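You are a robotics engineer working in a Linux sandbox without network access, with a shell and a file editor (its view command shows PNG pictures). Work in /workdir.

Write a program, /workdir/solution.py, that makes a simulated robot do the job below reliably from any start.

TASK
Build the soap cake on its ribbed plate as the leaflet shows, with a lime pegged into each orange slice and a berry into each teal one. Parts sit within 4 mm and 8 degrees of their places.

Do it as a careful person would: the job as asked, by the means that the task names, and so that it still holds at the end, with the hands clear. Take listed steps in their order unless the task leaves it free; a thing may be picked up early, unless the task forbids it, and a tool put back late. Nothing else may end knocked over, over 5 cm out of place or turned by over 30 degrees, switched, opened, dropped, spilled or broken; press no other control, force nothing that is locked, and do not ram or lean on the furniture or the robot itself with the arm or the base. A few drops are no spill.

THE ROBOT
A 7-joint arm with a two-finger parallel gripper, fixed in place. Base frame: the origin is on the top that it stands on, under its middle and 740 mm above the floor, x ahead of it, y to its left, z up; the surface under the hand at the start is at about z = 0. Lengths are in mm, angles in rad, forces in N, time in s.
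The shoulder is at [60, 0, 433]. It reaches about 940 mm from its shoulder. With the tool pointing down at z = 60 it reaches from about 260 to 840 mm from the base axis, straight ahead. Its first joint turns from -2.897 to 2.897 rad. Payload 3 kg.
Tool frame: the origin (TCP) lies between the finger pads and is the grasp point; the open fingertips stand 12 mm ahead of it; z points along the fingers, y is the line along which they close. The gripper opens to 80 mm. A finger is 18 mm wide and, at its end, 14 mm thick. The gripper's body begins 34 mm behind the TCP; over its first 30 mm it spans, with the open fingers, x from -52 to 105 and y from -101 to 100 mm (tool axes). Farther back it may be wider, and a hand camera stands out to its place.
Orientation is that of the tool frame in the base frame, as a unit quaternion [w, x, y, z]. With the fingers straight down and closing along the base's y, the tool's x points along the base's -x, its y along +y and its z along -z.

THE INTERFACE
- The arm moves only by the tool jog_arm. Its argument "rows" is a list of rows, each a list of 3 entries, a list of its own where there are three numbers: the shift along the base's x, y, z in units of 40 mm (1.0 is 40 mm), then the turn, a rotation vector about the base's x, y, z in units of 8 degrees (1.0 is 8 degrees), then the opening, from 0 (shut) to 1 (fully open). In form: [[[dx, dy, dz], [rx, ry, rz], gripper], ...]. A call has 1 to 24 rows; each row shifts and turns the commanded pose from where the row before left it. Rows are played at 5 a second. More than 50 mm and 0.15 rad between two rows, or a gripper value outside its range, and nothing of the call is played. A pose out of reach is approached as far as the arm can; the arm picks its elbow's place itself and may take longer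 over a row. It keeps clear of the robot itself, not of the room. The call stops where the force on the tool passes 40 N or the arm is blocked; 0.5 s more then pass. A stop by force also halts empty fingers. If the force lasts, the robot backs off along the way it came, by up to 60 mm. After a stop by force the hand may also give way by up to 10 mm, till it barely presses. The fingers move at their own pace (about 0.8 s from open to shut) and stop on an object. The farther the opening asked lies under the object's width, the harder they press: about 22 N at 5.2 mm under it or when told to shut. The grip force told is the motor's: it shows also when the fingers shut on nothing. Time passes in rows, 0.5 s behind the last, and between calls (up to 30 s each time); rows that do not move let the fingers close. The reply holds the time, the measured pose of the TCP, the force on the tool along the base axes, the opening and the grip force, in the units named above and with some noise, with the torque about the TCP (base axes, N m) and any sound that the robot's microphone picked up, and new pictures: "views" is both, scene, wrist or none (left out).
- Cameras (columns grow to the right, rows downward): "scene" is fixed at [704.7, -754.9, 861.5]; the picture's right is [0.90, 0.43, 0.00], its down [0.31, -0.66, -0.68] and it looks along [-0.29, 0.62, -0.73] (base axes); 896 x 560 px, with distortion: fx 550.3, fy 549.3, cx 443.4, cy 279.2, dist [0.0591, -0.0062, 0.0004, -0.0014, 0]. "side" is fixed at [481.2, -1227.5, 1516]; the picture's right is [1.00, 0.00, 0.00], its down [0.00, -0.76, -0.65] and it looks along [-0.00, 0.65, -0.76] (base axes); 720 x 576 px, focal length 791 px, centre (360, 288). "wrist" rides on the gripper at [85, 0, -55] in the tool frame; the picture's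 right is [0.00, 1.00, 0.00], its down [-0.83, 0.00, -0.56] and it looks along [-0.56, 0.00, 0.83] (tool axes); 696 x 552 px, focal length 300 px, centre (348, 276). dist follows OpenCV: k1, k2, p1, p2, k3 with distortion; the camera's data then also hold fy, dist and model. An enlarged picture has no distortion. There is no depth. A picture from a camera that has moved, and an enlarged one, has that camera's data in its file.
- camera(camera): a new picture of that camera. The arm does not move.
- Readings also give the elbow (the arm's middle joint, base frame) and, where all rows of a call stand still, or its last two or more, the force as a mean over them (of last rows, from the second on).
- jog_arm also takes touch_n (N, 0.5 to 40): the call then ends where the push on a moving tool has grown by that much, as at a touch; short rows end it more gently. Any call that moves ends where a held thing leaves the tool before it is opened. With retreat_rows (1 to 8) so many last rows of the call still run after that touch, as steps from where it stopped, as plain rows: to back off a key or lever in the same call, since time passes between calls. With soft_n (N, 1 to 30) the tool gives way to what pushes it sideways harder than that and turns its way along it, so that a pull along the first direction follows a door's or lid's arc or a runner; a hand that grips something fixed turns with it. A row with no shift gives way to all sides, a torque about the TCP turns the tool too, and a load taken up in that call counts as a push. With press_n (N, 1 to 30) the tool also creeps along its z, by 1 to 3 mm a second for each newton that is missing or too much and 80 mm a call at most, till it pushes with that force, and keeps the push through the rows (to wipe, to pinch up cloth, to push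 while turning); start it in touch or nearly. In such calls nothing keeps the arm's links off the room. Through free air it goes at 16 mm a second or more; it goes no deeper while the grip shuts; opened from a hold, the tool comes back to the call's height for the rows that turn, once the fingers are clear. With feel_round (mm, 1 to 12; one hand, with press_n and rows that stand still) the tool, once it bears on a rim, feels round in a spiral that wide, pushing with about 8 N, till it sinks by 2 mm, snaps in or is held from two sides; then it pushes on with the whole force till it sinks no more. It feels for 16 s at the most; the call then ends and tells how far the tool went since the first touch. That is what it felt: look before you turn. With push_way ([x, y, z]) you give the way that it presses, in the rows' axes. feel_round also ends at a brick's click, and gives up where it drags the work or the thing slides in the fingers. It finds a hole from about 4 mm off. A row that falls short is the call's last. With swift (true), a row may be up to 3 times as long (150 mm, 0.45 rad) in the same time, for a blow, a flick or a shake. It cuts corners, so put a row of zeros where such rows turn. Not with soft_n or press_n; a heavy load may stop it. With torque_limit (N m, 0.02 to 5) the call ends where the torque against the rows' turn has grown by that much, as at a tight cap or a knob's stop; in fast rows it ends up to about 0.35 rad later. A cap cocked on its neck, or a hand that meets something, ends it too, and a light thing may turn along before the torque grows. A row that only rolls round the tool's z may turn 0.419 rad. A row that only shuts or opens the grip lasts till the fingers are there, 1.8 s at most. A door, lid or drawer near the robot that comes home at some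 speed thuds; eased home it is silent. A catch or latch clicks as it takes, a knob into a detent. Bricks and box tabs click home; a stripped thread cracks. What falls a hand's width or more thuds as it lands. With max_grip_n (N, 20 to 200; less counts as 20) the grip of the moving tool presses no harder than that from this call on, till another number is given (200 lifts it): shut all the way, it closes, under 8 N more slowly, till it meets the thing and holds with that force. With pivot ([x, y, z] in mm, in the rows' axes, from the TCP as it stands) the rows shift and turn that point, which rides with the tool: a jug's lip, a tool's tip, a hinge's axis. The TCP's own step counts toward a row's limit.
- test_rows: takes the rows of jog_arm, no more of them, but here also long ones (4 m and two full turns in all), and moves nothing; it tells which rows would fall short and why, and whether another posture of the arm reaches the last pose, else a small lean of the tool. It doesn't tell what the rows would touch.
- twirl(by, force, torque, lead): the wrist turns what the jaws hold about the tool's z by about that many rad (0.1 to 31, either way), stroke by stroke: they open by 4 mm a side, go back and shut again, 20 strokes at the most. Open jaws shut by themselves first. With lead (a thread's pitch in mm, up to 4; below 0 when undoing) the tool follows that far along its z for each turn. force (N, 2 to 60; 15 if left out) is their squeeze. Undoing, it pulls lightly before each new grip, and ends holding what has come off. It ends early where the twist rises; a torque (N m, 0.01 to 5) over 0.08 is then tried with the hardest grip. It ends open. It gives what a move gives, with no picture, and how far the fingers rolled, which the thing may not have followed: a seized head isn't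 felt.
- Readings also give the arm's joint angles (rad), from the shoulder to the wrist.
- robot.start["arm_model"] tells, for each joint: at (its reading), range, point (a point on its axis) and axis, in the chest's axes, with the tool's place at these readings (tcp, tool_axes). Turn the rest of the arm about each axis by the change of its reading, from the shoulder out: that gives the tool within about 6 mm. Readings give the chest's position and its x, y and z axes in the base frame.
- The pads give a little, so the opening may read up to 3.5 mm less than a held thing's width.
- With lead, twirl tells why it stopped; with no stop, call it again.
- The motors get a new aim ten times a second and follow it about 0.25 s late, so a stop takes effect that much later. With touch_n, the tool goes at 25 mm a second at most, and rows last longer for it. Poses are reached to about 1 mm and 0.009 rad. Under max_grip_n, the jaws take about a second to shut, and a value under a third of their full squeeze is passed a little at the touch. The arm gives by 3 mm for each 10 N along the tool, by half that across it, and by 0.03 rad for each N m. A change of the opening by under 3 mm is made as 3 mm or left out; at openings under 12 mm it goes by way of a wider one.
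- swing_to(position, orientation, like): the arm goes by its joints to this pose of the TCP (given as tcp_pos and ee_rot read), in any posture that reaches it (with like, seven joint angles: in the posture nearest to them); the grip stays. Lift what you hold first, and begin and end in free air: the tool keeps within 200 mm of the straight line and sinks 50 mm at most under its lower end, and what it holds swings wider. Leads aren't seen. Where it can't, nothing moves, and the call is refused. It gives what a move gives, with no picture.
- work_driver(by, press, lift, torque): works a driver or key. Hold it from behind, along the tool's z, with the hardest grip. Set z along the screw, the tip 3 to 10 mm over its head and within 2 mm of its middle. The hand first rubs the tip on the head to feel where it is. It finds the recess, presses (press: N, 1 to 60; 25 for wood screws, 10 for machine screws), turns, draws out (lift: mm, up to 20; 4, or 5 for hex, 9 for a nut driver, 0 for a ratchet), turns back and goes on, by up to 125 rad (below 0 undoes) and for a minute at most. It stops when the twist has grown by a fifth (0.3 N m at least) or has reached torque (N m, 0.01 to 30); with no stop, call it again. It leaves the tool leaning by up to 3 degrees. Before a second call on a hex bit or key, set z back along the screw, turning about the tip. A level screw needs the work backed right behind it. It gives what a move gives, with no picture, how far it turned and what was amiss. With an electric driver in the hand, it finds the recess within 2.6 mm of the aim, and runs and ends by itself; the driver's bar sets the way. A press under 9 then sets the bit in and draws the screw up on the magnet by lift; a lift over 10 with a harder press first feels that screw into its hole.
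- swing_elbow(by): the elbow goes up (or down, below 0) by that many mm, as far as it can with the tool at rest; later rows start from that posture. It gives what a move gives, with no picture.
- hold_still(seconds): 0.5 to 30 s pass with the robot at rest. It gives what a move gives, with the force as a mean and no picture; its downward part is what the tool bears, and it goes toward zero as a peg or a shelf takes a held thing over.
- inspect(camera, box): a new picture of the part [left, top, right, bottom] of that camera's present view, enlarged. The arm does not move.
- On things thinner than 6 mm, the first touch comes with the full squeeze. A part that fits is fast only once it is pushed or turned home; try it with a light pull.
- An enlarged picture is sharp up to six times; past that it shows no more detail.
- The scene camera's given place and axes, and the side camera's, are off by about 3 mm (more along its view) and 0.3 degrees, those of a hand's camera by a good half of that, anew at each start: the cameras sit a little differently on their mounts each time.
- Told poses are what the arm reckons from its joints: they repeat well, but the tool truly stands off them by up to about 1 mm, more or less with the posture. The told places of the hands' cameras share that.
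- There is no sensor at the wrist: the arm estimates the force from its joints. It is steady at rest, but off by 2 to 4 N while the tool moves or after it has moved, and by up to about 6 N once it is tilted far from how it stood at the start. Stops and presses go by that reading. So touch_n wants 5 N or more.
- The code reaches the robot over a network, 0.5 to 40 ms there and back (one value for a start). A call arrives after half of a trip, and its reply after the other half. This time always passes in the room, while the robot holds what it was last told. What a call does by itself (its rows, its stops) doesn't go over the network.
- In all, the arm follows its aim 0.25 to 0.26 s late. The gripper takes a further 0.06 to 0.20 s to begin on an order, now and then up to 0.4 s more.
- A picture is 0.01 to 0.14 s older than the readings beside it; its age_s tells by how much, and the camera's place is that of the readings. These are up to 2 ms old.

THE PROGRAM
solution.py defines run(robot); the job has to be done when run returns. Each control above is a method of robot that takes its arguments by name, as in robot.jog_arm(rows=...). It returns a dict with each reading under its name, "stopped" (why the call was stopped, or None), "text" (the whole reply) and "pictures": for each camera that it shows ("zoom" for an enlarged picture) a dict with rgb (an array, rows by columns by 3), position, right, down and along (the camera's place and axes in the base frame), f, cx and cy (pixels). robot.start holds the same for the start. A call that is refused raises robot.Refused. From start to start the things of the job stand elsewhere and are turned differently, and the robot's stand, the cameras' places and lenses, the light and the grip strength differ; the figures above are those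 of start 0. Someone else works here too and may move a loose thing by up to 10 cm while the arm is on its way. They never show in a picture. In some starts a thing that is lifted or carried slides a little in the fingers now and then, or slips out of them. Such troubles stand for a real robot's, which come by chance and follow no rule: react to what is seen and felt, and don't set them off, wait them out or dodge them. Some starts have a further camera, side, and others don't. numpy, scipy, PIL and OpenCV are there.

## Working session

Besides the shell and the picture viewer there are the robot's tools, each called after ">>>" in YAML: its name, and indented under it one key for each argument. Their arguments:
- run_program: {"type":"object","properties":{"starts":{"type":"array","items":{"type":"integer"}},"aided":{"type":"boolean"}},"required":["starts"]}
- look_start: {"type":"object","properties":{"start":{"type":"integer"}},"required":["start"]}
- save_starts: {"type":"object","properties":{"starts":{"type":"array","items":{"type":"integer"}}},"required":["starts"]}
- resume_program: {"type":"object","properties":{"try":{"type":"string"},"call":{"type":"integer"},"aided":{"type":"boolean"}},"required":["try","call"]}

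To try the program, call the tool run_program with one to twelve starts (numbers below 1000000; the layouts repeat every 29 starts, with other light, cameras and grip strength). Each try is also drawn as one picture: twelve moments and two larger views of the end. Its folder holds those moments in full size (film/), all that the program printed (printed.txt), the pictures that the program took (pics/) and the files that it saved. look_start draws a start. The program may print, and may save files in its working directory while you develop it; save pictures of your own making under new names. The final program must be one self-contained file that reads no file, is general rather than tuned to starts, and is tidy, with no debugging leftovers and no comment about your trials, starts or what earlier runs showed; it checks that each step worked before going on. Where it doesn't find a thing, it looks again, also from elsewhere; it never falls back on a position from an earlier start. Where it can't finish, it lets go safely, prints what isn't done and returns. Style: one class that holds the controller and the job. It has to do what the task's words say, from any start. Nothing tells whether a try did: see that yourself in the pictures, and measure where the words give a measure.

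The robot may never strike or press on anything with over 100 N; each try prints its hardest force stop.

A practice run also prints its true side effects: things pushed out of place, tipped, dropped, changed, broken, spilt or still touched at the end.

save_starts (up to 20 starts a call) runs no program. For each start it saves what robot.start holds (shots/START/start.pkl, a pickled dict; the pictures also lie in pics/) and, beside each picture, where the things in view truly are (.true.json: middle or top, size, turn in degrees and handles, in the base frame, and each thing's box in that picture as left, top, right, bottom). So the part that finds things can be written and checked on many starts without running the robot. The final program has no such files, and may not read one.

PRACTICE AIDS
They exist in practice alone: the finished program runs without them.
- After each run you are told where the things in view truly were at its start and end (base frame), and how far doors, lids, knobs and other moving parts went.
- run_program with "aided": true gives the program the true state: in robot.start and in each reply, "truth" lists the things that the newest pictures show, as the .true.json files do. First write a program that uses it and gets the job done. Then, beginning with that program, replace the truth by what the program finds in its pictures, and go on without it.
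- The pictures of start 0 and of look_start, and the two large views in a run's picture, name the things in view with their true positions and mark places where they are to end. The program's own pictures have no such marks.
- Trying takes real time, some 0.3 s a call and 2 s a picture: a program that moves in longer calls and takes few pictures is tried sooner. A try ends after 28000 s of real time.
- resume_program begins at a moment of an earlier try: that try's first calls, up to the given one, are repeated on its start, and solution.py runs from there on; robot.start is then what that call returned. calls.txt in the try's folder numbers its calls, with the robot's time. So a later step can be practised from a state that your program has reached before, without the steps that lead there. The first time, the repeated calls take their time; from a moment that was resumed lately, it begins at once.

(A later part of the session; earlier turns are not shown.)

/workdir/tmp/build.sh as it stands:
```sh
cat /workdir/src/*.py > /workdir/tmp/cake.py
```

```bash
cd /workdir && sh tmp/build.sh; python tmp/lint.py; cp tmp/cake.py solution.py; wc -l solution.py; cp -r src src_052; cp solution.py tmp/final_052.py; head -60 solution.py
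```

```text
unused ['run', '__init__']
1894 lines
1894 solution.py
"""Builds the soap cake: slices round the plate, the core in the middle, limes, berries and cream pegged on top.

The hand camera finds every part by fitting its known shape to coloured outlines. Grasps and moves are
planned against a height map of the table. Lengths are in mm, angles in rad, poses are 4 x 4 matrices.
"""
from contextlib import suppress
from itertools import chain
from types import SimpleNamespace as Record

import cv2
import numpy as np
from scipy.optimize import least_squares
from scipy.spatial import ConvexHull
from scipy.spatial.transform import Rotation

X, Y, Z = np.eye(3)
DEG = np.pi / 180


# ---------------------------------------------------------------- geometry

def shift(vector):
    """Pose (or stack of poses) that only moves."""
    vector = np.asarray(vector, float)
    result = np.tile(np.eye(4), vector.shape[:-1] + (1, 1))
    result[..., :3, 3] = vector
    return result


def turn(axis, angle=1.0):
    """Pose (or stack of poses) that only turns."""
    vector = np.asarray(angle, float)[..., None] * axis
    result = np.tile(np.eye(4), vector.shape[:-1] + (1, 1))
    result[..., :3, :3] = Rotation.from_rotvec(vector.reshape(-1, 3)).as_matrix().reshape(vector.shape + (3,))
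    return result


def frame(x, y, z, origin):
    result = shift(origin)
    u, _, v = np.linalg.svd(np.array([x, y, z], float).T)
    result[:3, :3] = u @ v
    return result


def carry(pose, points):
    """Points given in a pose's axes, in the axes that the pose is given in."""
    points = np.asarray(points, float)
    if points.ndim == 1:
        return pose[..., :3, :3] @ points + pose[..., :3, 3]
    return points @ np.swapaxes(pose[..., :3, :3], -1, -2) + pose[..., None, :3, 3]


def turn_between(start, end):
    return Rotation.from_matrix(end[:3, :3] @ start[:3, :3].T).as_rotvec()


def tilt(pose):
    return np.arccos(np.clip(pose[..., 2, 2], -1, 1))
```

>>> run_program:
  starts: [277,278,279,280,281,282,283,284,285,286,287,288]

```text
start 277: the program ran to its end; ended at 1060 s after 848 calls; force stops 0; side effects: none; picture: runs/053_start277/film.png
truly, at the start (base frame, mm): lemongrass soap slice middle [549.0, 394.0, 20.0], turned 15.0 degrees; pegged soap lime middle [395.0, 205.0, 16.0], turned 177.0 degrees; mint soap slice middle [460.0, 329.0, 20.0], turned -30.0 degrees; soap berry middle [279.0, 63.0, 26.0], turned 102.0 degrees; lemongrass soap slice middle [750.0, 153.0, 29.0], turned 127.0 degrees; pegged soap lime middle [194.0, -40.0, 25.0], turned -20.0 degrees; mint soap slice middle [706.0, 467.0, 26.0], turned -30.0 degrees; soap berry middle [527.0, -79.0, 26.0], turned -144.0 degrees; lemongrass soap slice middle [733.0, 287.0, 29.0], turned 124.0 degrees; pegged soap lime middle [327.0, -88.0, 29.0], turned -135.0 degrees; mint soap slice middle [662.0, 94.0, 29.0], turned -150.0 degrees; soap berry middle [303.0, -224.0, 26.0], turned -55.0 degrees; lemongrass soap slice middle [594.0, 204.0, 29.0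], turned 55.0 degrees; pegged soap lime middle [595.0, 6.0, 25.0], turned 167.0 degrees; mint soap slice middle [667.0, 246.0, 29.0], turned 135.0 degrees; soap berry middle [435.0, -195.0, 26.0], turned -123.0 degrees
truly, at the end (base frame, mm): lemongrass soap slice middle [504.0, 47.0, 45.0], turned -45.0 degrees; pegged soap lime middle [423.0, 45.0, 69.0], turned 135.0 degrees; mint soap slice middle [521.0, 86.0, 45.0], turned 0.0 degrees; soap berry middle [465.0, 144.0, 70.0], turned -122.0 degrees; lemongrass soap slice middle [505.0, 126.0, 45.0], turned 45.0 degrees; pegged soap lime middle [424.0, 126.0, 69.0], turned 45.0 degrees; mint soap slice middle [465.0, 141.0, 45.0], turned 90.0 degrees; soap berry middle [523.0, 86.0, 70.0], turned -119.0 degrees; lemongrass soap slice middle [426.0, 125.0, 45.0], turned 136.0 degrees; pegged soap lime middle [506.0, 45.0, 69.0], turned -136.0 degrees; mint soap slice middle [464.0, 30.0, 45.0], turned -90.0 degrees; soap berry middle [464.0, 28.0, 70.0], turned -134.0 degrees; lemongrass soap slice middle [425.0, 46.0, 45.0], turned -136.0 degrees; pegged soap lime middle [507.0, 128.0, 69.0], turned 134.0 degrees; mint soap slice middle [409.0, 87.0, 45.0], turned -179.0 degrees; soap berry middle [407.0, 86.0, 70.0], turned -110.0 degrees
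Setback: the cream part does not show where it was.
Setback: the cream part does not go into its place.
Setback: the cream part does not show in its place.
The cake is complete.

start 278: the program ran to its end; ended at 1132 s after 847 calls; force stops 0; side effects: none; picture: runs/053_start278/film.png
truly, at the start (base frame, mm): lemongrass soap slice middle [168.0, 364.0, 29.0], turned 23.0 degrees; mint soap slice middle [85.0, 537.0, 20.0], turned -138.0 degrees; soap berry middle [235.0, 64.0, 26.0], turned 116.0 degrees; lemongrass soap slice middle [390.0, 445.0, 29.0], turned 180.0 degrees; pegged soap lime middle [284.0, -149.0, 25.0], turned -83.0 degrees; mint soap slice middle [277.0, 563.0, 29.0], turned -126.0 degrees; soap berry middle [410.0, 284.0, 26.0], turned -85.0 degrees; lemongrass soap slice middle [488.0, 447.0, 29.0], turned -172.0 degrees; pegged soap lime middle [345.0, 77.0, 16.0], turned 1.0 degrees; mint soap slice middle [437.0, 361.0, 29.0], turned -150.0 degrees; soap berry middle [354.0, -162.0, 26.0], turned 89.0 degrees; lemongrass soap slice middle [297.0, 355.0, 29.0], turned 180.0 degrees; pegged soap lime middle [452.0, 112.0, 25.0], turned -99.0 degrees; mint soap slice middle [306.0, 462.0, 29.0], turned 140.0 degrees; soap berry middle [423.0, 204.0, 26.0], turned 119.0 degrees; round rose soap middle [450.0, 555.0, 38.0], turned -82.0 degrees
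truly, at the end (base frame, mm): lemongrass soap slice middle [212.0, 190.0, 45.0], turned 180.0 degrees; pegged soap lime middle [210.0, 190.0, 69.0], turned 90.0 degrees; mint soap slice middle [229.0, 149.0, 45.0], turned -135.0 degrees; soap berry middle [227.0, 147.0, 70.0], turned -131.0 degrees; lemongrass soap slice middle [324.0, 189.0, 45.0], turned 0.0 degrees; pegged soap lime middle [269.0, 131.0, 69.0], turned 0.0 degrees; mint soap slice middle [308.0, 229.0, 45.0], turned 45.0 degrees; soap berry middle [309.0, 231.0, 70.0], turned -64.0 degrees; lemongrass soap slice middle [268.0, 245.0, 45.0], turned 90.0 degrees; pegged soap lime middle [327.0, 189.0, 69.0], turned 90.0 degrees; mint soap slice middle [229.0, 230.0, 45.0], turned 135.0 degrees; soap berry middle [309.0, 148.0, 70.0], turned 97.0 degrees; lemongrass soap slice middle [269.0, 134.0, 45.0], turned -90.0 degrees; pegged soap lime middle [269.0, 249.0, 69.0], turned 0.0 degrees; mint soap slice middle [307.0, 150.0, 45.0], turned -45.0 degrees; soap berry middle [227.0, 231.0, 70.0], turned 177.0 degrees
Setback: the arm was blocked (arm near the robot's body); the commanded pose is now the measured one.
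The cake is complete.

start 279: the program ran to its end; ended at 1041 s after 801 calls; force stops 0; side effects: none; picture: runs/053_start279/film.png
truly, at the start (base frame, mm): lemongrass soap slice middle [680.0, 487.0, 24.0], turned -151.0 degrees; pegged soap lime middle [269.0, 117.0, 16.0], turned 103.0 degrees; mint soap slice middle [592.0, 285.0, 29.0], turned 19.0 degrees; soap berry middle [183.0, -149.0, 26.0], turned 116.0 degrees; lemongrass soap slice middle [824.0, 170.0, 29.0], turned -43.0 degrees; pegged soap lime middle [157.0, -124.0, 25.0], turned 130.0 degrees; mint soap slice middle [784.0, 399.0, 24.0], turned -79.0 degrees; soap berry middle [489.0, -139.0, 26.0], turned 139.0 degrees; lemongrass soap slice middle [730.0, 309.0, 29.0], turned 135.0 degrees; pegged soap lime middle [404.0, -31.0, 25.0], turned -153.0 degrees; mint soap slice middle [708.0, 92.0, 29.0], turned 154.0 degrees; soap berry middle [424.0, -226.0, 26.0], turned 28.0 degrees; lemongrass soap slice middle [631.0, 147.0, 29.0], turned -22.0 degrees; pegged soap lime middle [455.0, -159.0, 16.0], turned 93.0 degrees; mint soap slice middle [667.0, 246.0, 29.0], turned 135.0 degrees; soap berry middle [620.0, -40.0, 26.0], turned -98.0 degrees
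truly, at the end (base frame, mm): lemongrass soap slice middle [504.0, 46.0, 45.0], turned -45.0 degrees; pegged soap lime middle [507.0, 44.0, 69.0], turned 47.0 degrees; mint soap slice middle [465.0, 31.0, 45.0], turned -91.0 degrees; soap berry middle [465.0, 145.0, 70.0], turned -131.0 degrees; lemongrass soap slice middle [426.0, 126.0, 45.0], turned 135.0 degrees; pegged soap lime middle [424.0, 127.0, 69.0], turned -135.0 degrees; mint soap slice middle [465.0, 142.0, 45.0], turned 90.0 degrees; soap berry middle [407.0, 86.0, 70.0], turned -172.0 degrees; lemongrass soap slice middle [504.0, 126.0, 45.0], turned 46.0 degrees; pegged soap lime middle [423.0, 46.0, 69.0], turned -45.0 degrees; mint soap slice middle [410.0, 86.0, 45.0], turned -180.0 degrees; soap berry middle [465.0, 28.0, 70.0], turned 88.0 degrees; lemongrass soap slice middle [425.0, 47.0, 45.0], turned -135.0 degrees; pegged soap lime middle [506.0, 128.0, 69.0], turned -44.0 degrees; mint soap slice middle [521.0, 85.0, 45.0], turned 0.0 degrees; soap berry middle [524.0, 84.0, 70.0], turned -62.0 degrees
The cake is complete.

start 280: the program ran to its end; ended at 1050 s after 842 calls; force stops 0; side effects: none; picture: runs/053_start280/film.png
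truly, at the start (base frame, mm): lemongrass soap slice middle [538.0, 247.0, 29.0], turned 135.0 degrees; pegged soap lime middle [371.0, 172.0, 16.0], turned -62.0 degrees; mint soap slice middle [528.0, 378.0, 20.0], turned 130.0 degrees; soap berry middle [270.0, 78.0, 17.0], turned 100.0 degrees; lemongrass soap slice middle [876.0, 188.0, 29.0], turned 169.0 degrees; pegged soap lime middle [209.0, -186.0, 25.0], turned -19.0 degrees; mint soap slice middle [449.0, 470.0, 20.0], turned -54.0 degrees; soap berry middle [489.0, -130.0, 26.0], turned 147.0 degrees; lemongrass soap slice middle [768.0, 347.0, 29.0], turned -57.0 degrees; pegged soap lime middle [472.0, -77.0, 16.0], turned 140.0 degrees; mint soap slice middle [609.0, 2.0, 29.0], turned -171.0 degrees; soap berry middle [274.0, -236.0, 26.0], turned 139.0 degrees; lemongrass soap slice middle [603.0, 182.0, 29.0], turned 135.0 degrees; pegged soap lime middle [537.0, -67.0, 25.0], turned -171.0 degrees; mint soap slice middle [667.0, 246.0, 29.0], turned 135.0 degrees; soap berry middle [429.0, -175.0, 26.0], turned 137.0 degrees
truly, at the end (base frame, mm): lemongrass soap slice middle [426.0, 47.0, 45.0], turned -135.0 degrees; pegged soap lime middle [508.0, 45.0, 69.0], turned 44.0 degrees; mint soap slice middle [409.0, 87.0, 45.0], turned -179.0 degrees; soap berry middle [467.0, 145.0, 70.0], turned 25.0 degrees; lemongrass soap slice middle [505.0, 47.0, 45.0], turned -45.0 degrees; pegged soap lime middle [425.0, 128.0, 69.0], turned 44.0 degrees; mint soap slice middle [466.0, 30.0, 45.0], turned -90.0 degrees; soap berry middle [525.0, 85.0, 70.0], turned 0.0 degrees; lemongrass soap slice middle [426.0, 127.0, 45.0], turned 135.0 degrees; pegged soap lime middle [507.0, 127.0, 69.0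], turned -45.0 degrees; mint soap slice middle [522.0, 86.0, 45.0], turned 0.0 degrees; soap berry middle [466.0, 27.0, 70.0], turned -148.0 degrees; lemongrass soap slice middle [505.0, 125.0, 45.0], turned 46.0 degrees; pegged soap lime middle [424.0, 45.0, 69.0], turned -45.0 degrees; mint soap slice middle [466.0, 142.0, 45.0], turned 90.0 degrees; soap berry middle [407.0, 86.0, 70.0], turned 163.0 degrees
Setback: the berry part does not show where it was.
The cake is complete.

start 281: the program ran to its end; ended at 999 s after 766 calls; force stops 0; side effects: none; picture: runs/053_start281/film.png
truly, at the start (base frame, mm): lemongrass soap slice middle [312.0, 223.0, 20.0], turned -100.0 degrees; pegged soap lime middle [235.0, 6.0, 25.0], turned -101.0 degrees; mint soap slice middle [585.0, 334.0, 29.0], turned -141.0 degrees; soap berry middle [287.0, 90.0, 17.0], turned -178.0 degrees; lemongrass soap slice middle [805.0, 158.0, 29.0], turned 75.0 degrees; pegged soap lime middle [161.0, -130.0, 25.0], turned -131.0 degrees; mint soap slice middle [683.0, 480.0, 26.0], turned 31.0 degrees; soap berry middle [550.0, -99.0, 26.0], turned -28.0 degrees; lemongrass soap slice middle [887.0, 211.0, 29.0], turned 170.0 degrees; pegged soap lime middle [327.0, -88.0, 29.0], turned -135.0 degrees; mint soap slice middle [705.0, 79.0, 29.0], turned -67.0 degrees; soap berry middle [256.0, -174.0, 26.0], turned 33.0 degrees; lemongrass soap slice middle [586.0, 201.0, 29.0], turned -33.0 degrees; pegged soap lime middle [494.0, -85.0, 25.0], turned -146.0 degrees; mint soap slice middle [667.0, 246.0, 29.0], turned 135.0 degrees; soap berry middle [635.0, -23.0, 26.0], turned -33.0 degrees
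truly, at the end (base frame, mm): lemongrass soap slice middle [425.0, 126.0, 45.0], turned 134.0 degrees; pegged soap lime middle [506.0, 46.0, 69.0], turned -135.0 degrees; mint soap slice middle [465.0, 30.0, 45.0], turned -90.0 degrees; soap berry middle [406.0, 86.0, 70.0], turned -126.0 degrees; lemongrass soap slice middle [505.0, 47.0, 45.0], turned -45.0 degrees; pegged soap lime middle [424.0, 128.0, 69.0], turned -135.0 degrees; mint soap slice middle [409.0, 87.0, 45.0], turned -179.0 degrees; soap berry middle [465.0, 146.0, 70.0], turned 40.0 degrees; lemongrass soap slice middle [505.0, 126.0, 45.0], turned 45.0 degrees; pegged soap lime middle [423.0, 46.0, 69.0], turned -45.0 degrees; mint soap slice middle [522.0, 87.0, 45.0], turned -1.0 degrees; soap berry middle [465.0, 28.0, 70.0], turned 59.0 degrees; lemongrass soap slice middle [425.0, 47.0, 45.0], turned -136.0 degrees; pegged soap lime middle [507.0, 128.0, 69.0], turned -45.0 degrees; mint soap slice middle [465.0, 143.0, 45.0], turned 91.0 degrees; soap berry middle [524.0, 87.0, 70.0], turned 11.0 degrees
The cake is complete.

start 282: the program ran to its end; ended at 1211 s after 929 calls; force stops 0; side effects: none; picture: runs/053_start282/film.png
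truly, at the start (base frame, mm): lemongrass soap slice middle [346.0, 239.0, 20.0], turned 48.0 degrees; pegged soap lime middle [167.0, -37.0, 16.0], turned 78.0 degrees; mint soap slice middle [456.0, 446.0, 20.0], turned -50.0 degrees; soap berry middle [293.0, 148.0, 17.0], turned -37.0 degrees; lemongrass soap slice middle [754.0, 177.0, 29.0], turned 146.0 degrees; pegged soap lime middle [246.0, 62.0, 8.0], turned 155.0 degrees; mint soap slice middle [601.0, 284.0, 29.0], turned 151.0 degrees; soap berry middle [501.0, -67.0, 26.0], turned -9.0 degrees; lemongrass soap slice middle [840.0, 333.0, 25.0], turned 171.0 degrees; pegged soap lime middle [506.0, -144.0, 25.0], turned 97.0 degrees; mint soap slice middle [605.0, -18.0, 29.0], turned 32.0 degrees; soap berry middle [385.0, -211.0, 26.0], turned 114.0 degrees; lemongrass soap slice middle [645.0, 157.0, 29.0], turned 49.0 degrees; pegged soap lime middle [473.0, -131.0, 16.0], turned -68.0 degrees; mint soap slice middle [667.0, 246.0, 29.0], turned 135.0 degrees; soap berry middle [404.0, -3.0, 26.0], turned -96.0 degrees
truly, at the end (base frame, mm): lemongrass soap slice middle [505.0, 46.0, 45.0], turned -45.0 degrees; pegged soap lime middle [424.0, 127.0, 69.0], turned -135.0 degrees; mint soap slice middle [465.0, 30.0, 45.0], turned -91.0 degrees; soap berry middle [466.0, 145.0, 70.0], turned 46.0 degrees; lemongrass soap slice middle [426.0, 126.0, 45.0], turned 135.0 degrees; pegged soap lime middle [423.0, 46.0, 69.0], turned 135.0 degrees; mint soap slice middle [409.0, 87.0, 45.0], turned -180.0 degrees; soap berry middle [523.0, 86.0, 70.0], turned 27.0 degrees; lemongrass soap slice middle [504.0, 125.0, 45.0], turned 45.0 degrees; pegged soap lime middle [507.0, 43.0, 69.0], turned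 -135.0 degrees; mint soap slice middle [521.0, 86.0, 45.0], turned 0.0 degrees; soap berry middle [407.0, 87.0, 70.0], turned -179.0 degrees; lemongrass soap slice middle [425.0, 47.0, 45.0], turned -135.0 degrees; pegged soap lime middle [506.0, 127.0, 69.0], turned 135.0 degrees; mint soap slice middle [466.0, 143.0, 45.0], turned 90.0 degrees; soap berry middle [466.0, 28.0, 70.0], turned -66.0 degrees
The cake is complete.

start 283: the program ran to its end; ended at 1247 s after 958 calls; force stops 0; side effects: none; picture: runs/053_start283/film.png
truly, at the start (base frame, mm): lemongrass soap slice middle [551.0, 233.0, 29.0], turned -42.0 degrees; pegged soap lime middle [356.0, 26.0, 16.0], turned -39.0 degrees; mint soap slice middle [732.0, 439.0, 25.0], turned -79.0 degrees; soap berry middle [199.0, -127.0, 26.0], turned 128.0 degrees; lemongrass soap slice middle [880.0, 240.0, 29.0], turned 152.0 degrees; pegged soap lime middle [214.0, 6.0, 14.0], turned -44.0 degrees; mint soap slice middle [605.0, 413.0, 27.0], turned -168.0 degrees; soap berry middle [486.0, -152.0, 26.0], turned 69.0 degrees; lemongrass soap slice middle [802.0, 154.0, 29.0], turned -44.0 degrees; pegged soap lime middle [327.0, -88.0, 29.0], turned -135.0 degrees; mint soap slice middle [697.0, 125.0, 29.0], turned 172.0 degrees; soap berry middle [378.0, -208.0, 26.0], turned -78.0 degrees; lemongrass soap slice middle [648.0, 219.0, 29.0], turned 49.0 degrees; pegged soap lime middle [430.0, -59.0, 25.0], turned 24.0 degrees; mint soap slice middle [718.0, 271.0, 29.0], turned 149.0 degrees; soap berry middle [505.0, -93.0, 26.0], turned -98.0 degrees
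truly, at the end (base frame, mm): lemongrass soap slice middle [426.0, 47.0, 45.0], turned -136.0 degrees; pegged soap lime middle [508.0, 127.0, 69.0], turned -45.0 degrees; mint soap slice middle [521.0, 87.0, 45.0], turned 1.0 degrees; soap berry middle [466.0, 144.0, 70.0], turned -93.0 degrees; lemongrass soap slice middle [506.0, 46.0, 45.0], turned -45.0 degrees; pegged soap lime middle [425.0, 46.0, 69.0], turned -45.0 degrees; mint soap slice middle [466.0, 142.0, 45.0], turned 90.0 degrees; soap berry middle [466.0, 27.0, 70.0], turned 73.0 degrees; lemongrass soap slice middle [426.0, 127.0, 45.0], turned 135.0 degrees; pegged soap lime middle [424.0, 128.0, 69.0], turned -136.0 degrees; mint soap slice middle [466.0, 30.0, 45.0], turned -90.0 degrees; soap berry middle [408.0, 87.0, 70.0], turned -11.0 degrees; lemongrass soap slice middle [505.0, 125.0, 45.0], turned 45.0 degrees; pegged soap lime middle [507.0, 44.0, 69.0], turned 45.0 degrees; mint soap slice middle [410.0, 86.0, 45.0], turned -180.0 degrees; soap berry middle [524.0, 87.0, 70.0], turned -74.0 degrees
Setback: the lime part has shifted.
Setback: the lime part has shifted.
Setback: the berry part has shifted.
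Setback: the cream part does not show where it was.
Setback: the cream part does not show in its place.
The cake is complete.

start 284: the program ran to its end; ended at 749 s after 639 calls; force stops 0; side effects: none; picture: runs/053_start284/film.png
truly, at the start (base frame, mm): lemongrass soap slice middle [450.0, 277.0, 23.0], turned -140.0 degrees; pegged soap lime middle [235.0, 8.0, 25.0], turned -123.0 degrees; mint soap slice middle [375.0, 205.0, 23.0], turned -116.0 degrees; soap berry middle [228.0, 101.0, 9.0], turned 43.0 degrees; lemongrass soap slice middle [767.0, 216.0, 29.0], turned 135.0 degrees; pegged soap lime middle [236.0, -76.0, 25.0], turned -127.0 degrees; mint soap slice middle [592.0, 400.0, 26.0], turned 27.0 degrees; soap berry middle [641.0, -19.0, 26.0], turned -124.0 degrees; lemongrass soap slice middle [812.0, 397.0, 29.0], turned 12.0 degrees; pegged soap lime middle [532.0, -59.0, 25.0], turned -129.0 degrees; mint soap slice middle [703.0, 152.0, 29.0], turned 135.0 degrees; soap berry middle [322.0, -92.0, 30.0], turned -135.0 degrees; lemongrass soap slice middle [676.0, 254.0, 29.0], turned -97.0 degrees; pegged soap lime middle [440.0, 28.0, 16.0], turned 134.0 degrees; mint soap slice middle [823.0, 165.0, 29.0], turned 123.0 degrees; soap berry middle [488.0, -163.0, 26.0], turned 110.0 degrees
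truly, at the end (base frame, mm): lemongrass soap slice middle [541.0, 82.0, 45.0], turned -45.0 degrees; pegged soap lime middle [235.0, 8.0, 25.0], turned -123.0 degrees; mint soap slice middle [375.0, 205.0, 23.0], turned -116.0 degrees; soap berry middle [228.0, 101.0, 9.0], turned 43.0 degrees; lemongrass soap slice middle [461.0, 161.0, 45.0], turned 135.0 degrees; pegged soap lime middle [236.0, -76.0, 25.0], turned -127.0 degrees; mint soap slice middle [592.0, 400.0, 26.0], turned 27.0 degrees; soap berry middle [641.0, -19.0, 26.0], turned -124.0 degrees; lemongrass soap slice middle [835.0, 417.0, 25.0], turned 28.0 degrees; pegged soap lime middle [532.0, -59.0, 25.0], turned -129.0 degrees; mint soap slice middle [703.0, 152.0, 29.0], turned 135.0 degrees; soap berry middle [322.0, -92.0, 30.0], turned -135.0 degrees; lemongrass soap slice middle [462.0, 81.0, 45.0], turned -135.0 degrees; pegged soap lime middle [577.0, 292.0, 16.0], turned 89.0 degrees; mint soap slice middle [823.0, 165.0, 29.0], turned 123.0 degrees; soap berry middle [488.0, -163.0, 26.0], turned 110.0 degrees
Setback: the orange part slipped out of the fingers.
Setback: no grasp for any orange part.
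Setback: no grasp for any orange part.
Setback: no grasp for any orange part.
Setback: no grasp for any orange part.
Setback: no grasp for any orange part.
Setback: no grasp for any orange part.
Setback: no grasp for any orange part.
Setback: no grasp for any orange part.
Setback: no grasp for any orange part.
Setback: no grasp for any orange part.
Setback: no grasp for any orange part.
Setback: no grasp for any orange part.
Setback: no grasp for any orange part.
Setback: no grasp for any orange part.
Setback: no grasp for any orange part.
Setback: no grasp for any orange part.
Setback: no grasp for any orange part.
Setback: no grasp for any orange part.
Setback: no grasp for any orange part.
Setback: no grasp for any orange part.
Setback: no grasp for any orange part.
Setback: no grasp for any orange part.
Setback: no grasp for any orange part.
Setback: no grasp for any orange part.
Setback: no grasp for any orange part.
Setback: no grasp for any orange part.
Setback: no grasp for any orange part.
Setback: no grasp for any orange part.
Setback: no grasp for any orange part.
Setback: no grasp for any orange part.
Setback: no grasp for any orange part.
Setback: no grasp for any orange part.
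Setback: no grasp for any orange part.
Not done: orange, teal, teal, teal, teal, core, lime, lime, lime, lime, berry, berry, berry, berry, cream

start 285: the program ran to its end; ended at 2440 s after 1360 calls; force stops 0; side effects: none; picture: runs/053_start285/film.png
truly, at the start (base frame, mm): lemongrass soap slice middle [205.0, 355.0, 29.0], turned -180.0 degrees; pegged soap lime middle [166.0, -6.0, 25.0], turned 15.0 degrees; mint soap slice middle [174.0, 437.0, 29.0], turned 2.0 degrees; soap berry middle [177.0, -97.0, 26.0], turned 36.0 degrees; lemongrass soap slice middle [467.0, 531.0, 29.0], turned 2.0 degrees; pegged soap lime middle [257.0, -144.0, 25.0], turned -158.0 degrees; mint soap slice middle [172.0, 592.0, 29.0], turned -35.0 degrees; soap berry middle [442.0, 287.0, 26.0], turned 174.0 degrees; lemongrass soap slice middle [311.0, 488.0, 29.0], turned -6.0 degrees; pegged soap lime middle [391.0, 65.0, 25.0], turned 73.0 degrees; mint soap slice middle [432.0, 403.0, 29.0], turned -72.0 degrees; soap berry middle [456.0, -46.0, 26.0], turned -88.0 degrees; lemongrass soap slice middle [285.0, 347.0, 29.0], turned 57.0 degrees; pegged soap lime middle [423.0, 222.0, 25.0], turned -179.0 degrees; mint soap slice middle [316.0, 632.0, 24.0], turned -7.0 degrees; soap berry middle [443.0, -2.0, 26.0], turned 151.0 degrees
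truly, at the end (base frame, mm): lemongrass soap slice middle [211.0, 189.0, 45.0], turned -180.0 degrees; pegged soap lime middle [167.0, -19.0, 25.0], turned 33.0 degrees; mint soap slice middle [228.0, 150.0, 45.0], turned -135.0 degrees; soap berry middle [177.0, -97.0, 26.0], turned 36.0 degrees; lemongrass soap slice middle [324.0, 190.0, 45.0], turned 0.0 degrees; pegged soap lime middle [267.0, 132.0, 69.0], turned 0.0 degrees; mint soap slice middle [307.0, 150.0, 45.0], turned -45.0 degrees; soap berry middle [442.0, 287.0, 26.0], turned 174.0 degrees; lemongrass soap slice middle [267.0, 246.0, 45.0], turned 90.0 degrees; pegged soap lime middle [267.0, 249.0, 69.0], turned 180.0 degrees; mint soap slice middle [227.0, 230.0, 45.0], turned 135.0 degrees; soap berry middle [456.0, -46.0, 26.0], turned -88.0 degrees; lemongrass soap slice middle [267.0, 134.0, 45.0], turned -90.0 degrees; pegged soap lime middle [327.0, 190.0, 69.0], turned 90.0 degrees; mint soap slice middle [307.0, 230.0, 45.0], turned 45.0 degrees; soap berry middle [443.0, -2.0, 26.0], turned 151.0 degrees
Not done: lime, berry, berry, berry, berry, cream

start 286: the program ran to its end; ended at 973 s after 750 calls; force stops 0; side effects: none; picture: runs/053_start286/film.png
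truly, at the start (base frame, mm): lemongrass soap slice middle [310.0, -485.0, 24.0], turned -42.0 degrees; pegged soap lime middle [-6.0, -187.0, 16.0], turned 150.0 degrees; mint soap slice middle [244.0, -644.0, 29.0], turned 57.0 degrees; soap berry middle [-42.0, -280.0, 26.0], turned -16.0 degrees; lemongrass soap slice middle [224.0, -815.0, 25.0], turned 138.0 degrees; pegged soap lime middle [93.0, -255.0, 16.0], turned 33.0 degrees; mint soap slice middle [447.0, -476.0, 20.0], turned -110.0 degrees; soap berry middle [-45.0, -587.0, 26.0], turned -8.0 degrees; lemongrass soap slice middle [100.0, -778.0, 29.0], turned 20.0 degrees; pegged soap lime middle [-125.0, -506.0, 25.0], turned -168.0 degrees; mint soap slice middle [47.0, -597.0, 29.0], turned 45.0 degrees; soap berry middle [-300.0, -188.0, 26.0], turned -104.0 degrees; lemongrass soap slice middle [111.0, -544.0, 29.0], turned -37.0 degrees; pegged soap lime middle [-247.0, -354.0, 25.0], turned -135.0 degrees; mint soap slice middle [175.0, -596.0, 29.0], turned 45.0 degrees; soap berry middle [-146.0, -382.0, 26.0], turned -10.0 degrees
truly, at the end (base frame, mm): lemongrass soap slice middle [56.0, -356.0, 45.0], turned 45.0 degrees; pegged soap lime middle [-25.0, -356.0, 69.0], turned -135.0 degrees; mint soap slice middle [16.0, -451.0, 45.0], turned -89.0 degrees; soap berry middle [75.0, -395.0, 70.0], turned 18.0 degrees; lemongrass soap slice middle [55.0, -435.0, 45.0], turned -45.0 degrees; pegged soap lime middle [56.0, -436.0, 69.0], turned -135.0 degrees; mint soap slice middle [16.0, -340.0, 45.0], turned 90.0 degrees; soap berry middle [16.0, -454.0, 70.0], turned 13.0 degrees; lemongrass soap slice middle [-23.0, -356.0, 45.0], turned 135.0 degrees; pegged soap lime middle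 [-26.0, -436.0, 69.0], turned -45.0 degrees; mint soap slice middle [-40.0, -395.0, 45.0], turned 180.0 degrees; soap berry middle [-42.0, -395.0, 70.0], turned -97.0 degrees; lemongrass soap slice middle [-24.0, -435.0, 45.0], turned -135.0 degrees; pegged soap lime middle [57.0, -355.0, 69.0], turned -45.0 degrees; mint soap slice middle [72.0, -395.0, 45.0], turned 1.0 degrees; soap berry middle [15.0, -337.0, 70.0], turned -64.0 degrees
Setback: the fingers missed the core part.
The cake is complete.

start 287: the program ran to its end; ended at 1073 s after 824 calls; force stops 0; side effects: none; picture: runs/053_start287/film.png
truly, at the start (base frame, mm): lemongrass soap slice middle [515.0, 272.0, 29.0], turned 142.0 degrees; pegged soap lime middle [262.0, 80.0, 16.0], turned 43.0 degrees; mint soap slice middle [438.0, 387.0, 20.0], turned 36.0 degrees; soap berry middle [210.0, 54.0, 17.0], turned -161.0 degrees; lemongrass soap slice middle [784.0, 146.0, 29.0], turned -13.0 degrees; pegged soap lime middle [173.0, -12.0, 16.0], turned 114.0 degrees; mint soap slice middle [695.0, 471.0, 26.0], turned 53.0 degrees; soap berry middle [402.0, -27.0, 26.0], turned 142.0 degrees; lemongrass soap slice middle [749.0, 333.0, 29.0], turned -84.0 degrees; pegged soap lime middle [540.0, -78.0, 25.0], turned -164.0 degrees; mint soap slice middle [620.0, 25.0, 29.0], turned 135.0 degrees; soap berry middle [310.0, -227.0, 26.0], turned -85.0 degrees; lemongrass soap slice middle [603.0, 182.0, 29.0], turned 135.0 degrees; pegged soap lime middle [457.0, -195.0, 25.0], turned -70.0 degrees; mint soap slice middle [667.0, 246.0, 29.0], turned 135.0 degrees; soap berry middle [421.0, -167.0, 26.0], turned -154.0 degrees
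truly, at the end (base frame, mm): lemongrass soap slice middle [426.0, 47.0, 45.0], turned -135.0 degrees; pegged soap lime middle [506.0, 45.0, 69.0], turned 45.0 degrees; mint soap slice middle [465.0, 31.0, 45.0], turned -90.0 degrees; soap berry middle [465.0, 146.0, 70.0], turned 85.0 degrees; lemongrass soap slice middle [504.0, 47.0, 45.0], turned -45.0 degrees; pegged soap lime middle [425.0, 128.0, 69.0], turned -135.0 degrees; mint soap slice middle [409.0, 87.0, 45.0], turned 180.0 degrees; soap berry middle [524.0, 87.0, 70.0], turned 122.0 degrees; lemongrass soap slice middle [426.0, 126.0, 45.0], turned 136.0 degrees; pegged soap lime middle [507.0, 129.0, 69.0], turned -45.0 degrees; mint soap slice middle [521.0, 87.0, 45.0], turned 1.0 degrees; soap berry middle [465.0, 28.0, 70.0], turned -157.0 degrees; lemongrass soap slice middle [505.0, 126.0, 45.0], turned 46.0 degrees; pegged soap lime middle [424.0, 46.0, 69.0], turned 134.0 degrees; mint soap slice middle [465.0, 143.0, 45.0], turned 90.0 degrees; soap berry middle [407.0, 87.0, 70.0], turned -107.0 degrees
Setback: the fingers missed the teal part.
Setback: the arm cannot go straight down here.
Setback: the fingers missed the berry part.
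The cake is complete.

start 288: the program ran to its end; ended at 1408 s after 1022 calls; force stops 0; side effects: none; picture: runs/053_start288/film.png
truly, at the start (base frame, mm): lemongrass soap slice middle [491.0, 343.0, 20.0], turned 52.0 degrees; pegged soap lime middle [427.0, 214.0, 25.0], turned 136.0 degrees; mint soap slice middle [585.0, 286.0, 29.0], turned -42.0 degrees; soap berry middle [200.0, 45.0, 9.0], turned 50.0 degrees; lemongrass soap slice middle [826.0, 172.0, 29.0], turned -135.0 degrees; pegged soap lime middle [182.0, -29.0, 14.0], turned -43.0 degrees; mint soap slice middle [712.0, 414.0, 29.0], turned -136.0 degrees; soap berry middle [593.0, -62.0, 26.0], turned 80.0 degrees; lemongrass soap slice middle [693.0, 222.0, 29.0], turned -154.0 degrees; pegged soap lime middle [477.0, -138.0, 25.0], turned -52.0 degrees; mint soap slice middle [739.0, 109.0, 29.0], turned -143.0 degrees; soap berry middle [267.0, -177.0, 26.0], turned -46.0 degrees; lemongrass soap slice middle [603.0, 182.0, 29.0], turned 135.0 degrees; pegged soap lime middle [518.0, -68.0, 25.0], turned -157.0 degrees; mint soap slice middle [812.0, 349.0, 27.0], turned 70.0 degrees; soap berry middle [581.0, -18.0, 26.0], turned 29.0 degrees
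truly, at the end (base frame, mm): lemongrass soap slice middle [426.0, 126.0, 45.0], turned 135.0 degrees; pegged soap lime middle [425.0, 128.0, 69.0], turned 44.0 degrees; mint soap slice middle [410.0, 87.0, 45.0], turned -179.0 degrees; soap berry middle [524.0, 87.0, 70.0], turned -45.0 degrees; lemongrass soap slice middle [505.0, 126.0, 45.0], turned 45.0 degrees; pegged soap lime middle [508.0, 128.0, 69.0], turned -45.0 degrees; mint soap slice middle [466.0, 143.0, 45.0], turned 90.0 degrees; soap berry middle [407.0, 86.0, 70.0], turned 116.0 degrees; lemongrass soap slice middle [505.0, 47.0, 45.0], turned -46.0 degrees; pegged soap lime middle [507.0, 45.0, 69.0], turned 46.0 degrees; mint soap slice middle [466.0, 30.0, 45.0], turned -90.0 degrees; soap berry middle [466.0, 28.0, 70.0], turned -18.0 degrees; lemongrass soap slice middle [427.0, 47.0, 45.0], turned -135.0 degrees; pegged soap lime middle [426.0, 46.0, 69.0], turned -46.0 degrees; mint soap slice middle [521.0, 87.0, 45.0], turned 0.0 degrees; soap berry middle [466.0, 146.0, 70.0], turned 69.0 degrees
Setback: the orange part does not show where it was.
Setback: the orange part slipped out of the fingers.
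Setback: the teal part slid in the fingers.
Setback: the fingers missed the berry part.
The cake is complete.
```

```bash
cd /workdir && python tmp/lg.py 052 268 -a 990 1060 | cut -c1-220 | tail -50
```

```text
 990 descend [ 310. -269. 81.] lean 1 cam 0 sl -1 to 0.3 short -0.3 err [-0.5 0.5] 0.2deg F [3.4 0.1 3.4]
 993 fit confirm berry #155 d [-0.2 0.6 0. ] r [ 0. -0. 2.1] sup 0.86
 993 INSPECT
 1008 fit inspect lime #156 d [ 0.1 -0.1 0.1] r [ 1.6 -0.5 0.1] sup 0.84
 1008 fit inspect lime #157 d [ 0. -0.1 -0.2] r [1.7 0.1 0.2] sup 0.79
 1008 fit inspect lime #158 d [ 0.1 -0.4 0.1] r [-1.8 1.2 -0.2] sup 0.81
 1008 fit inspect lime #159 d [0.2 0. 0.5] r [-0.4 0.3 0.2] sup 0.81
 1008 fit inspect berry #160 d [-0.2 0.2 -0.6] r [-0.4 -1.1 5.4] sup 0.89
 1008 fit inspect berry #161 d [0. 0.2 0.3] r [-0.2 0.3 1.1] sup 0.85
 1008 fit inspect berry #162 d [-0.1 0.5 0.1] r [0.7 0.1 4.5] sup 0.84
 1008 fit inspect berry #163 d [-0.1 0. -0.1] r [-0.1 0.9 3.9] sup 0.85
 1008 hole measure_holes #164 [ 0. 0. -0.3]
 1008 PICK cream [ 365.9 -682.5 30.6] t0 h-7 cost 0.4 w32/58 [ 365. -682. 34.] lean 7 cam 7 sl 0 -> [ 268. -310. 71.] t0 l8 1s #165 call 775
 1016 fit reach_for cream #166 d [-0.2 0.1 -0. ] r [0. 0. 0.4] sup 0.89
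 1023 descend to -0.0 short -0.4 err [-0. -0.1] 0.4deg F [ 2.5 -1.8 2.7]
 1024 closed 30.7 22.9
 1028 fit check_load cream #167 d [-0.3 0. -0.2] r [ 0. 0.2 -0. ] sup 0.71
 1033 fit check_load cream #168 d [-0.2 0.1 -0.3] r [ 0. -0.1 -0. ] sup 0.70
 1033 hole measure_holes #169 [-0.1 -0. -0. ]
 1037 stopped jog_arm stopped in row 10: the force on the tool passed its limit at 40 N (the readings are from after the stop); the commanded pose is now the measured one
 1040 descend [ 268. -310. 96.] lean 7 cam 7 sl 0 to 0.7 short 1.4 err [-0.3 -0.2] 0.3deg F [ 0.9 -1.4 0. ] STOP
 1043 fit confirm cream #170 d [ 0.2 -0.1 -0. ] r [-0.4 -0.3 -0.7] sup 0.94
 1043 INSPECT
 1059 fit inspect lime #171 d [ 0.1 0.1 -0.1] r [-0.7 -0.7 0. ] sup 0.92
 1059 fit inspect lime #172 d [ 0.3 0.3 -0. ] r [-1.2 -1.3 -0.2] sup 0.87
 1059 fit inspect lime #173 d [ 0.4 0.4 -0.1] r [0.9 1.3 0. ] sup 0.92
 1059 fit inspect lime #174 d [ 0.2 0.1 -0.6] r [-0.5 2.3 -0.2] sup 0.86
 1059 fit inspect berry #175 d [ 0. 0.2 -0.3] r [ 1.1 1. -0.1] sup 0.85
 1059 fit inspect berry #176 d [ 0.2 0.1 -0.1] r [ 0.4 -0.9 -1.2] sup 0.85
 1059 fit inspect berry #177 d [ 0.2 0. -0.2] r [-0.5 -0.8 -3.6] sup 0.86
 1059 fit inspect berry #178 d [ 0.3 0.2 -0.2] r [-0.7 -1.2 -0.8] sup 0.85
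 1059 fit inspect cream #179 d [-0.1 0.4 0.7] r [ 0.2 2.4 -0.5] sup 0.93
 1059 ### The cake is complete.
```

```bash
cd /workdir && cp solution.py tmp/final_053.py && cat tmp/ends.py && python tmp/ends.py 053 277 278 279 280 281 282 283 286 287 288; ls runs/053_start284 runs/053_start284/pics | head -20
```

```text
"""ends.py RUN starts... : the final wrist views side by side"""
import sys
from PIL import Image,ImageDraw
ss=sys.argv[2:]; c=min(len(ss),4 if len(ss)>6 else 3); w=1440//c if len(ss)>2 else 600
W=Image.new('RGB',(c*w,w*((len(ss)+c-1)//c)))
for k,s in enumerate(ss):
    i=Image.open(f'/workdir/runs/{sys.argv[1]}_start{s}/film.png').convert('RGB').crop((850,670,1070,890)).resize((w,w),Image.LANCZOS); ImageDraw.Draw(i).text((5,5),s,fill=(255,255,255)); W.paste(i,(k%c*w,k//c*w))
W.save('/workdir/tmp/m0.png')
runs/053_start284:
calls.txt
film
film.png
pics
printed.txt
solution.py

runs/053_start284/pics:
000_scene.json
000_scene.png
000_side.json
000_side.png
000_wrist.json
000_wrist.png
004_wrist.json
004_wrist.png
005_zoom.json
005_zoom.png
010_wrist.json
```

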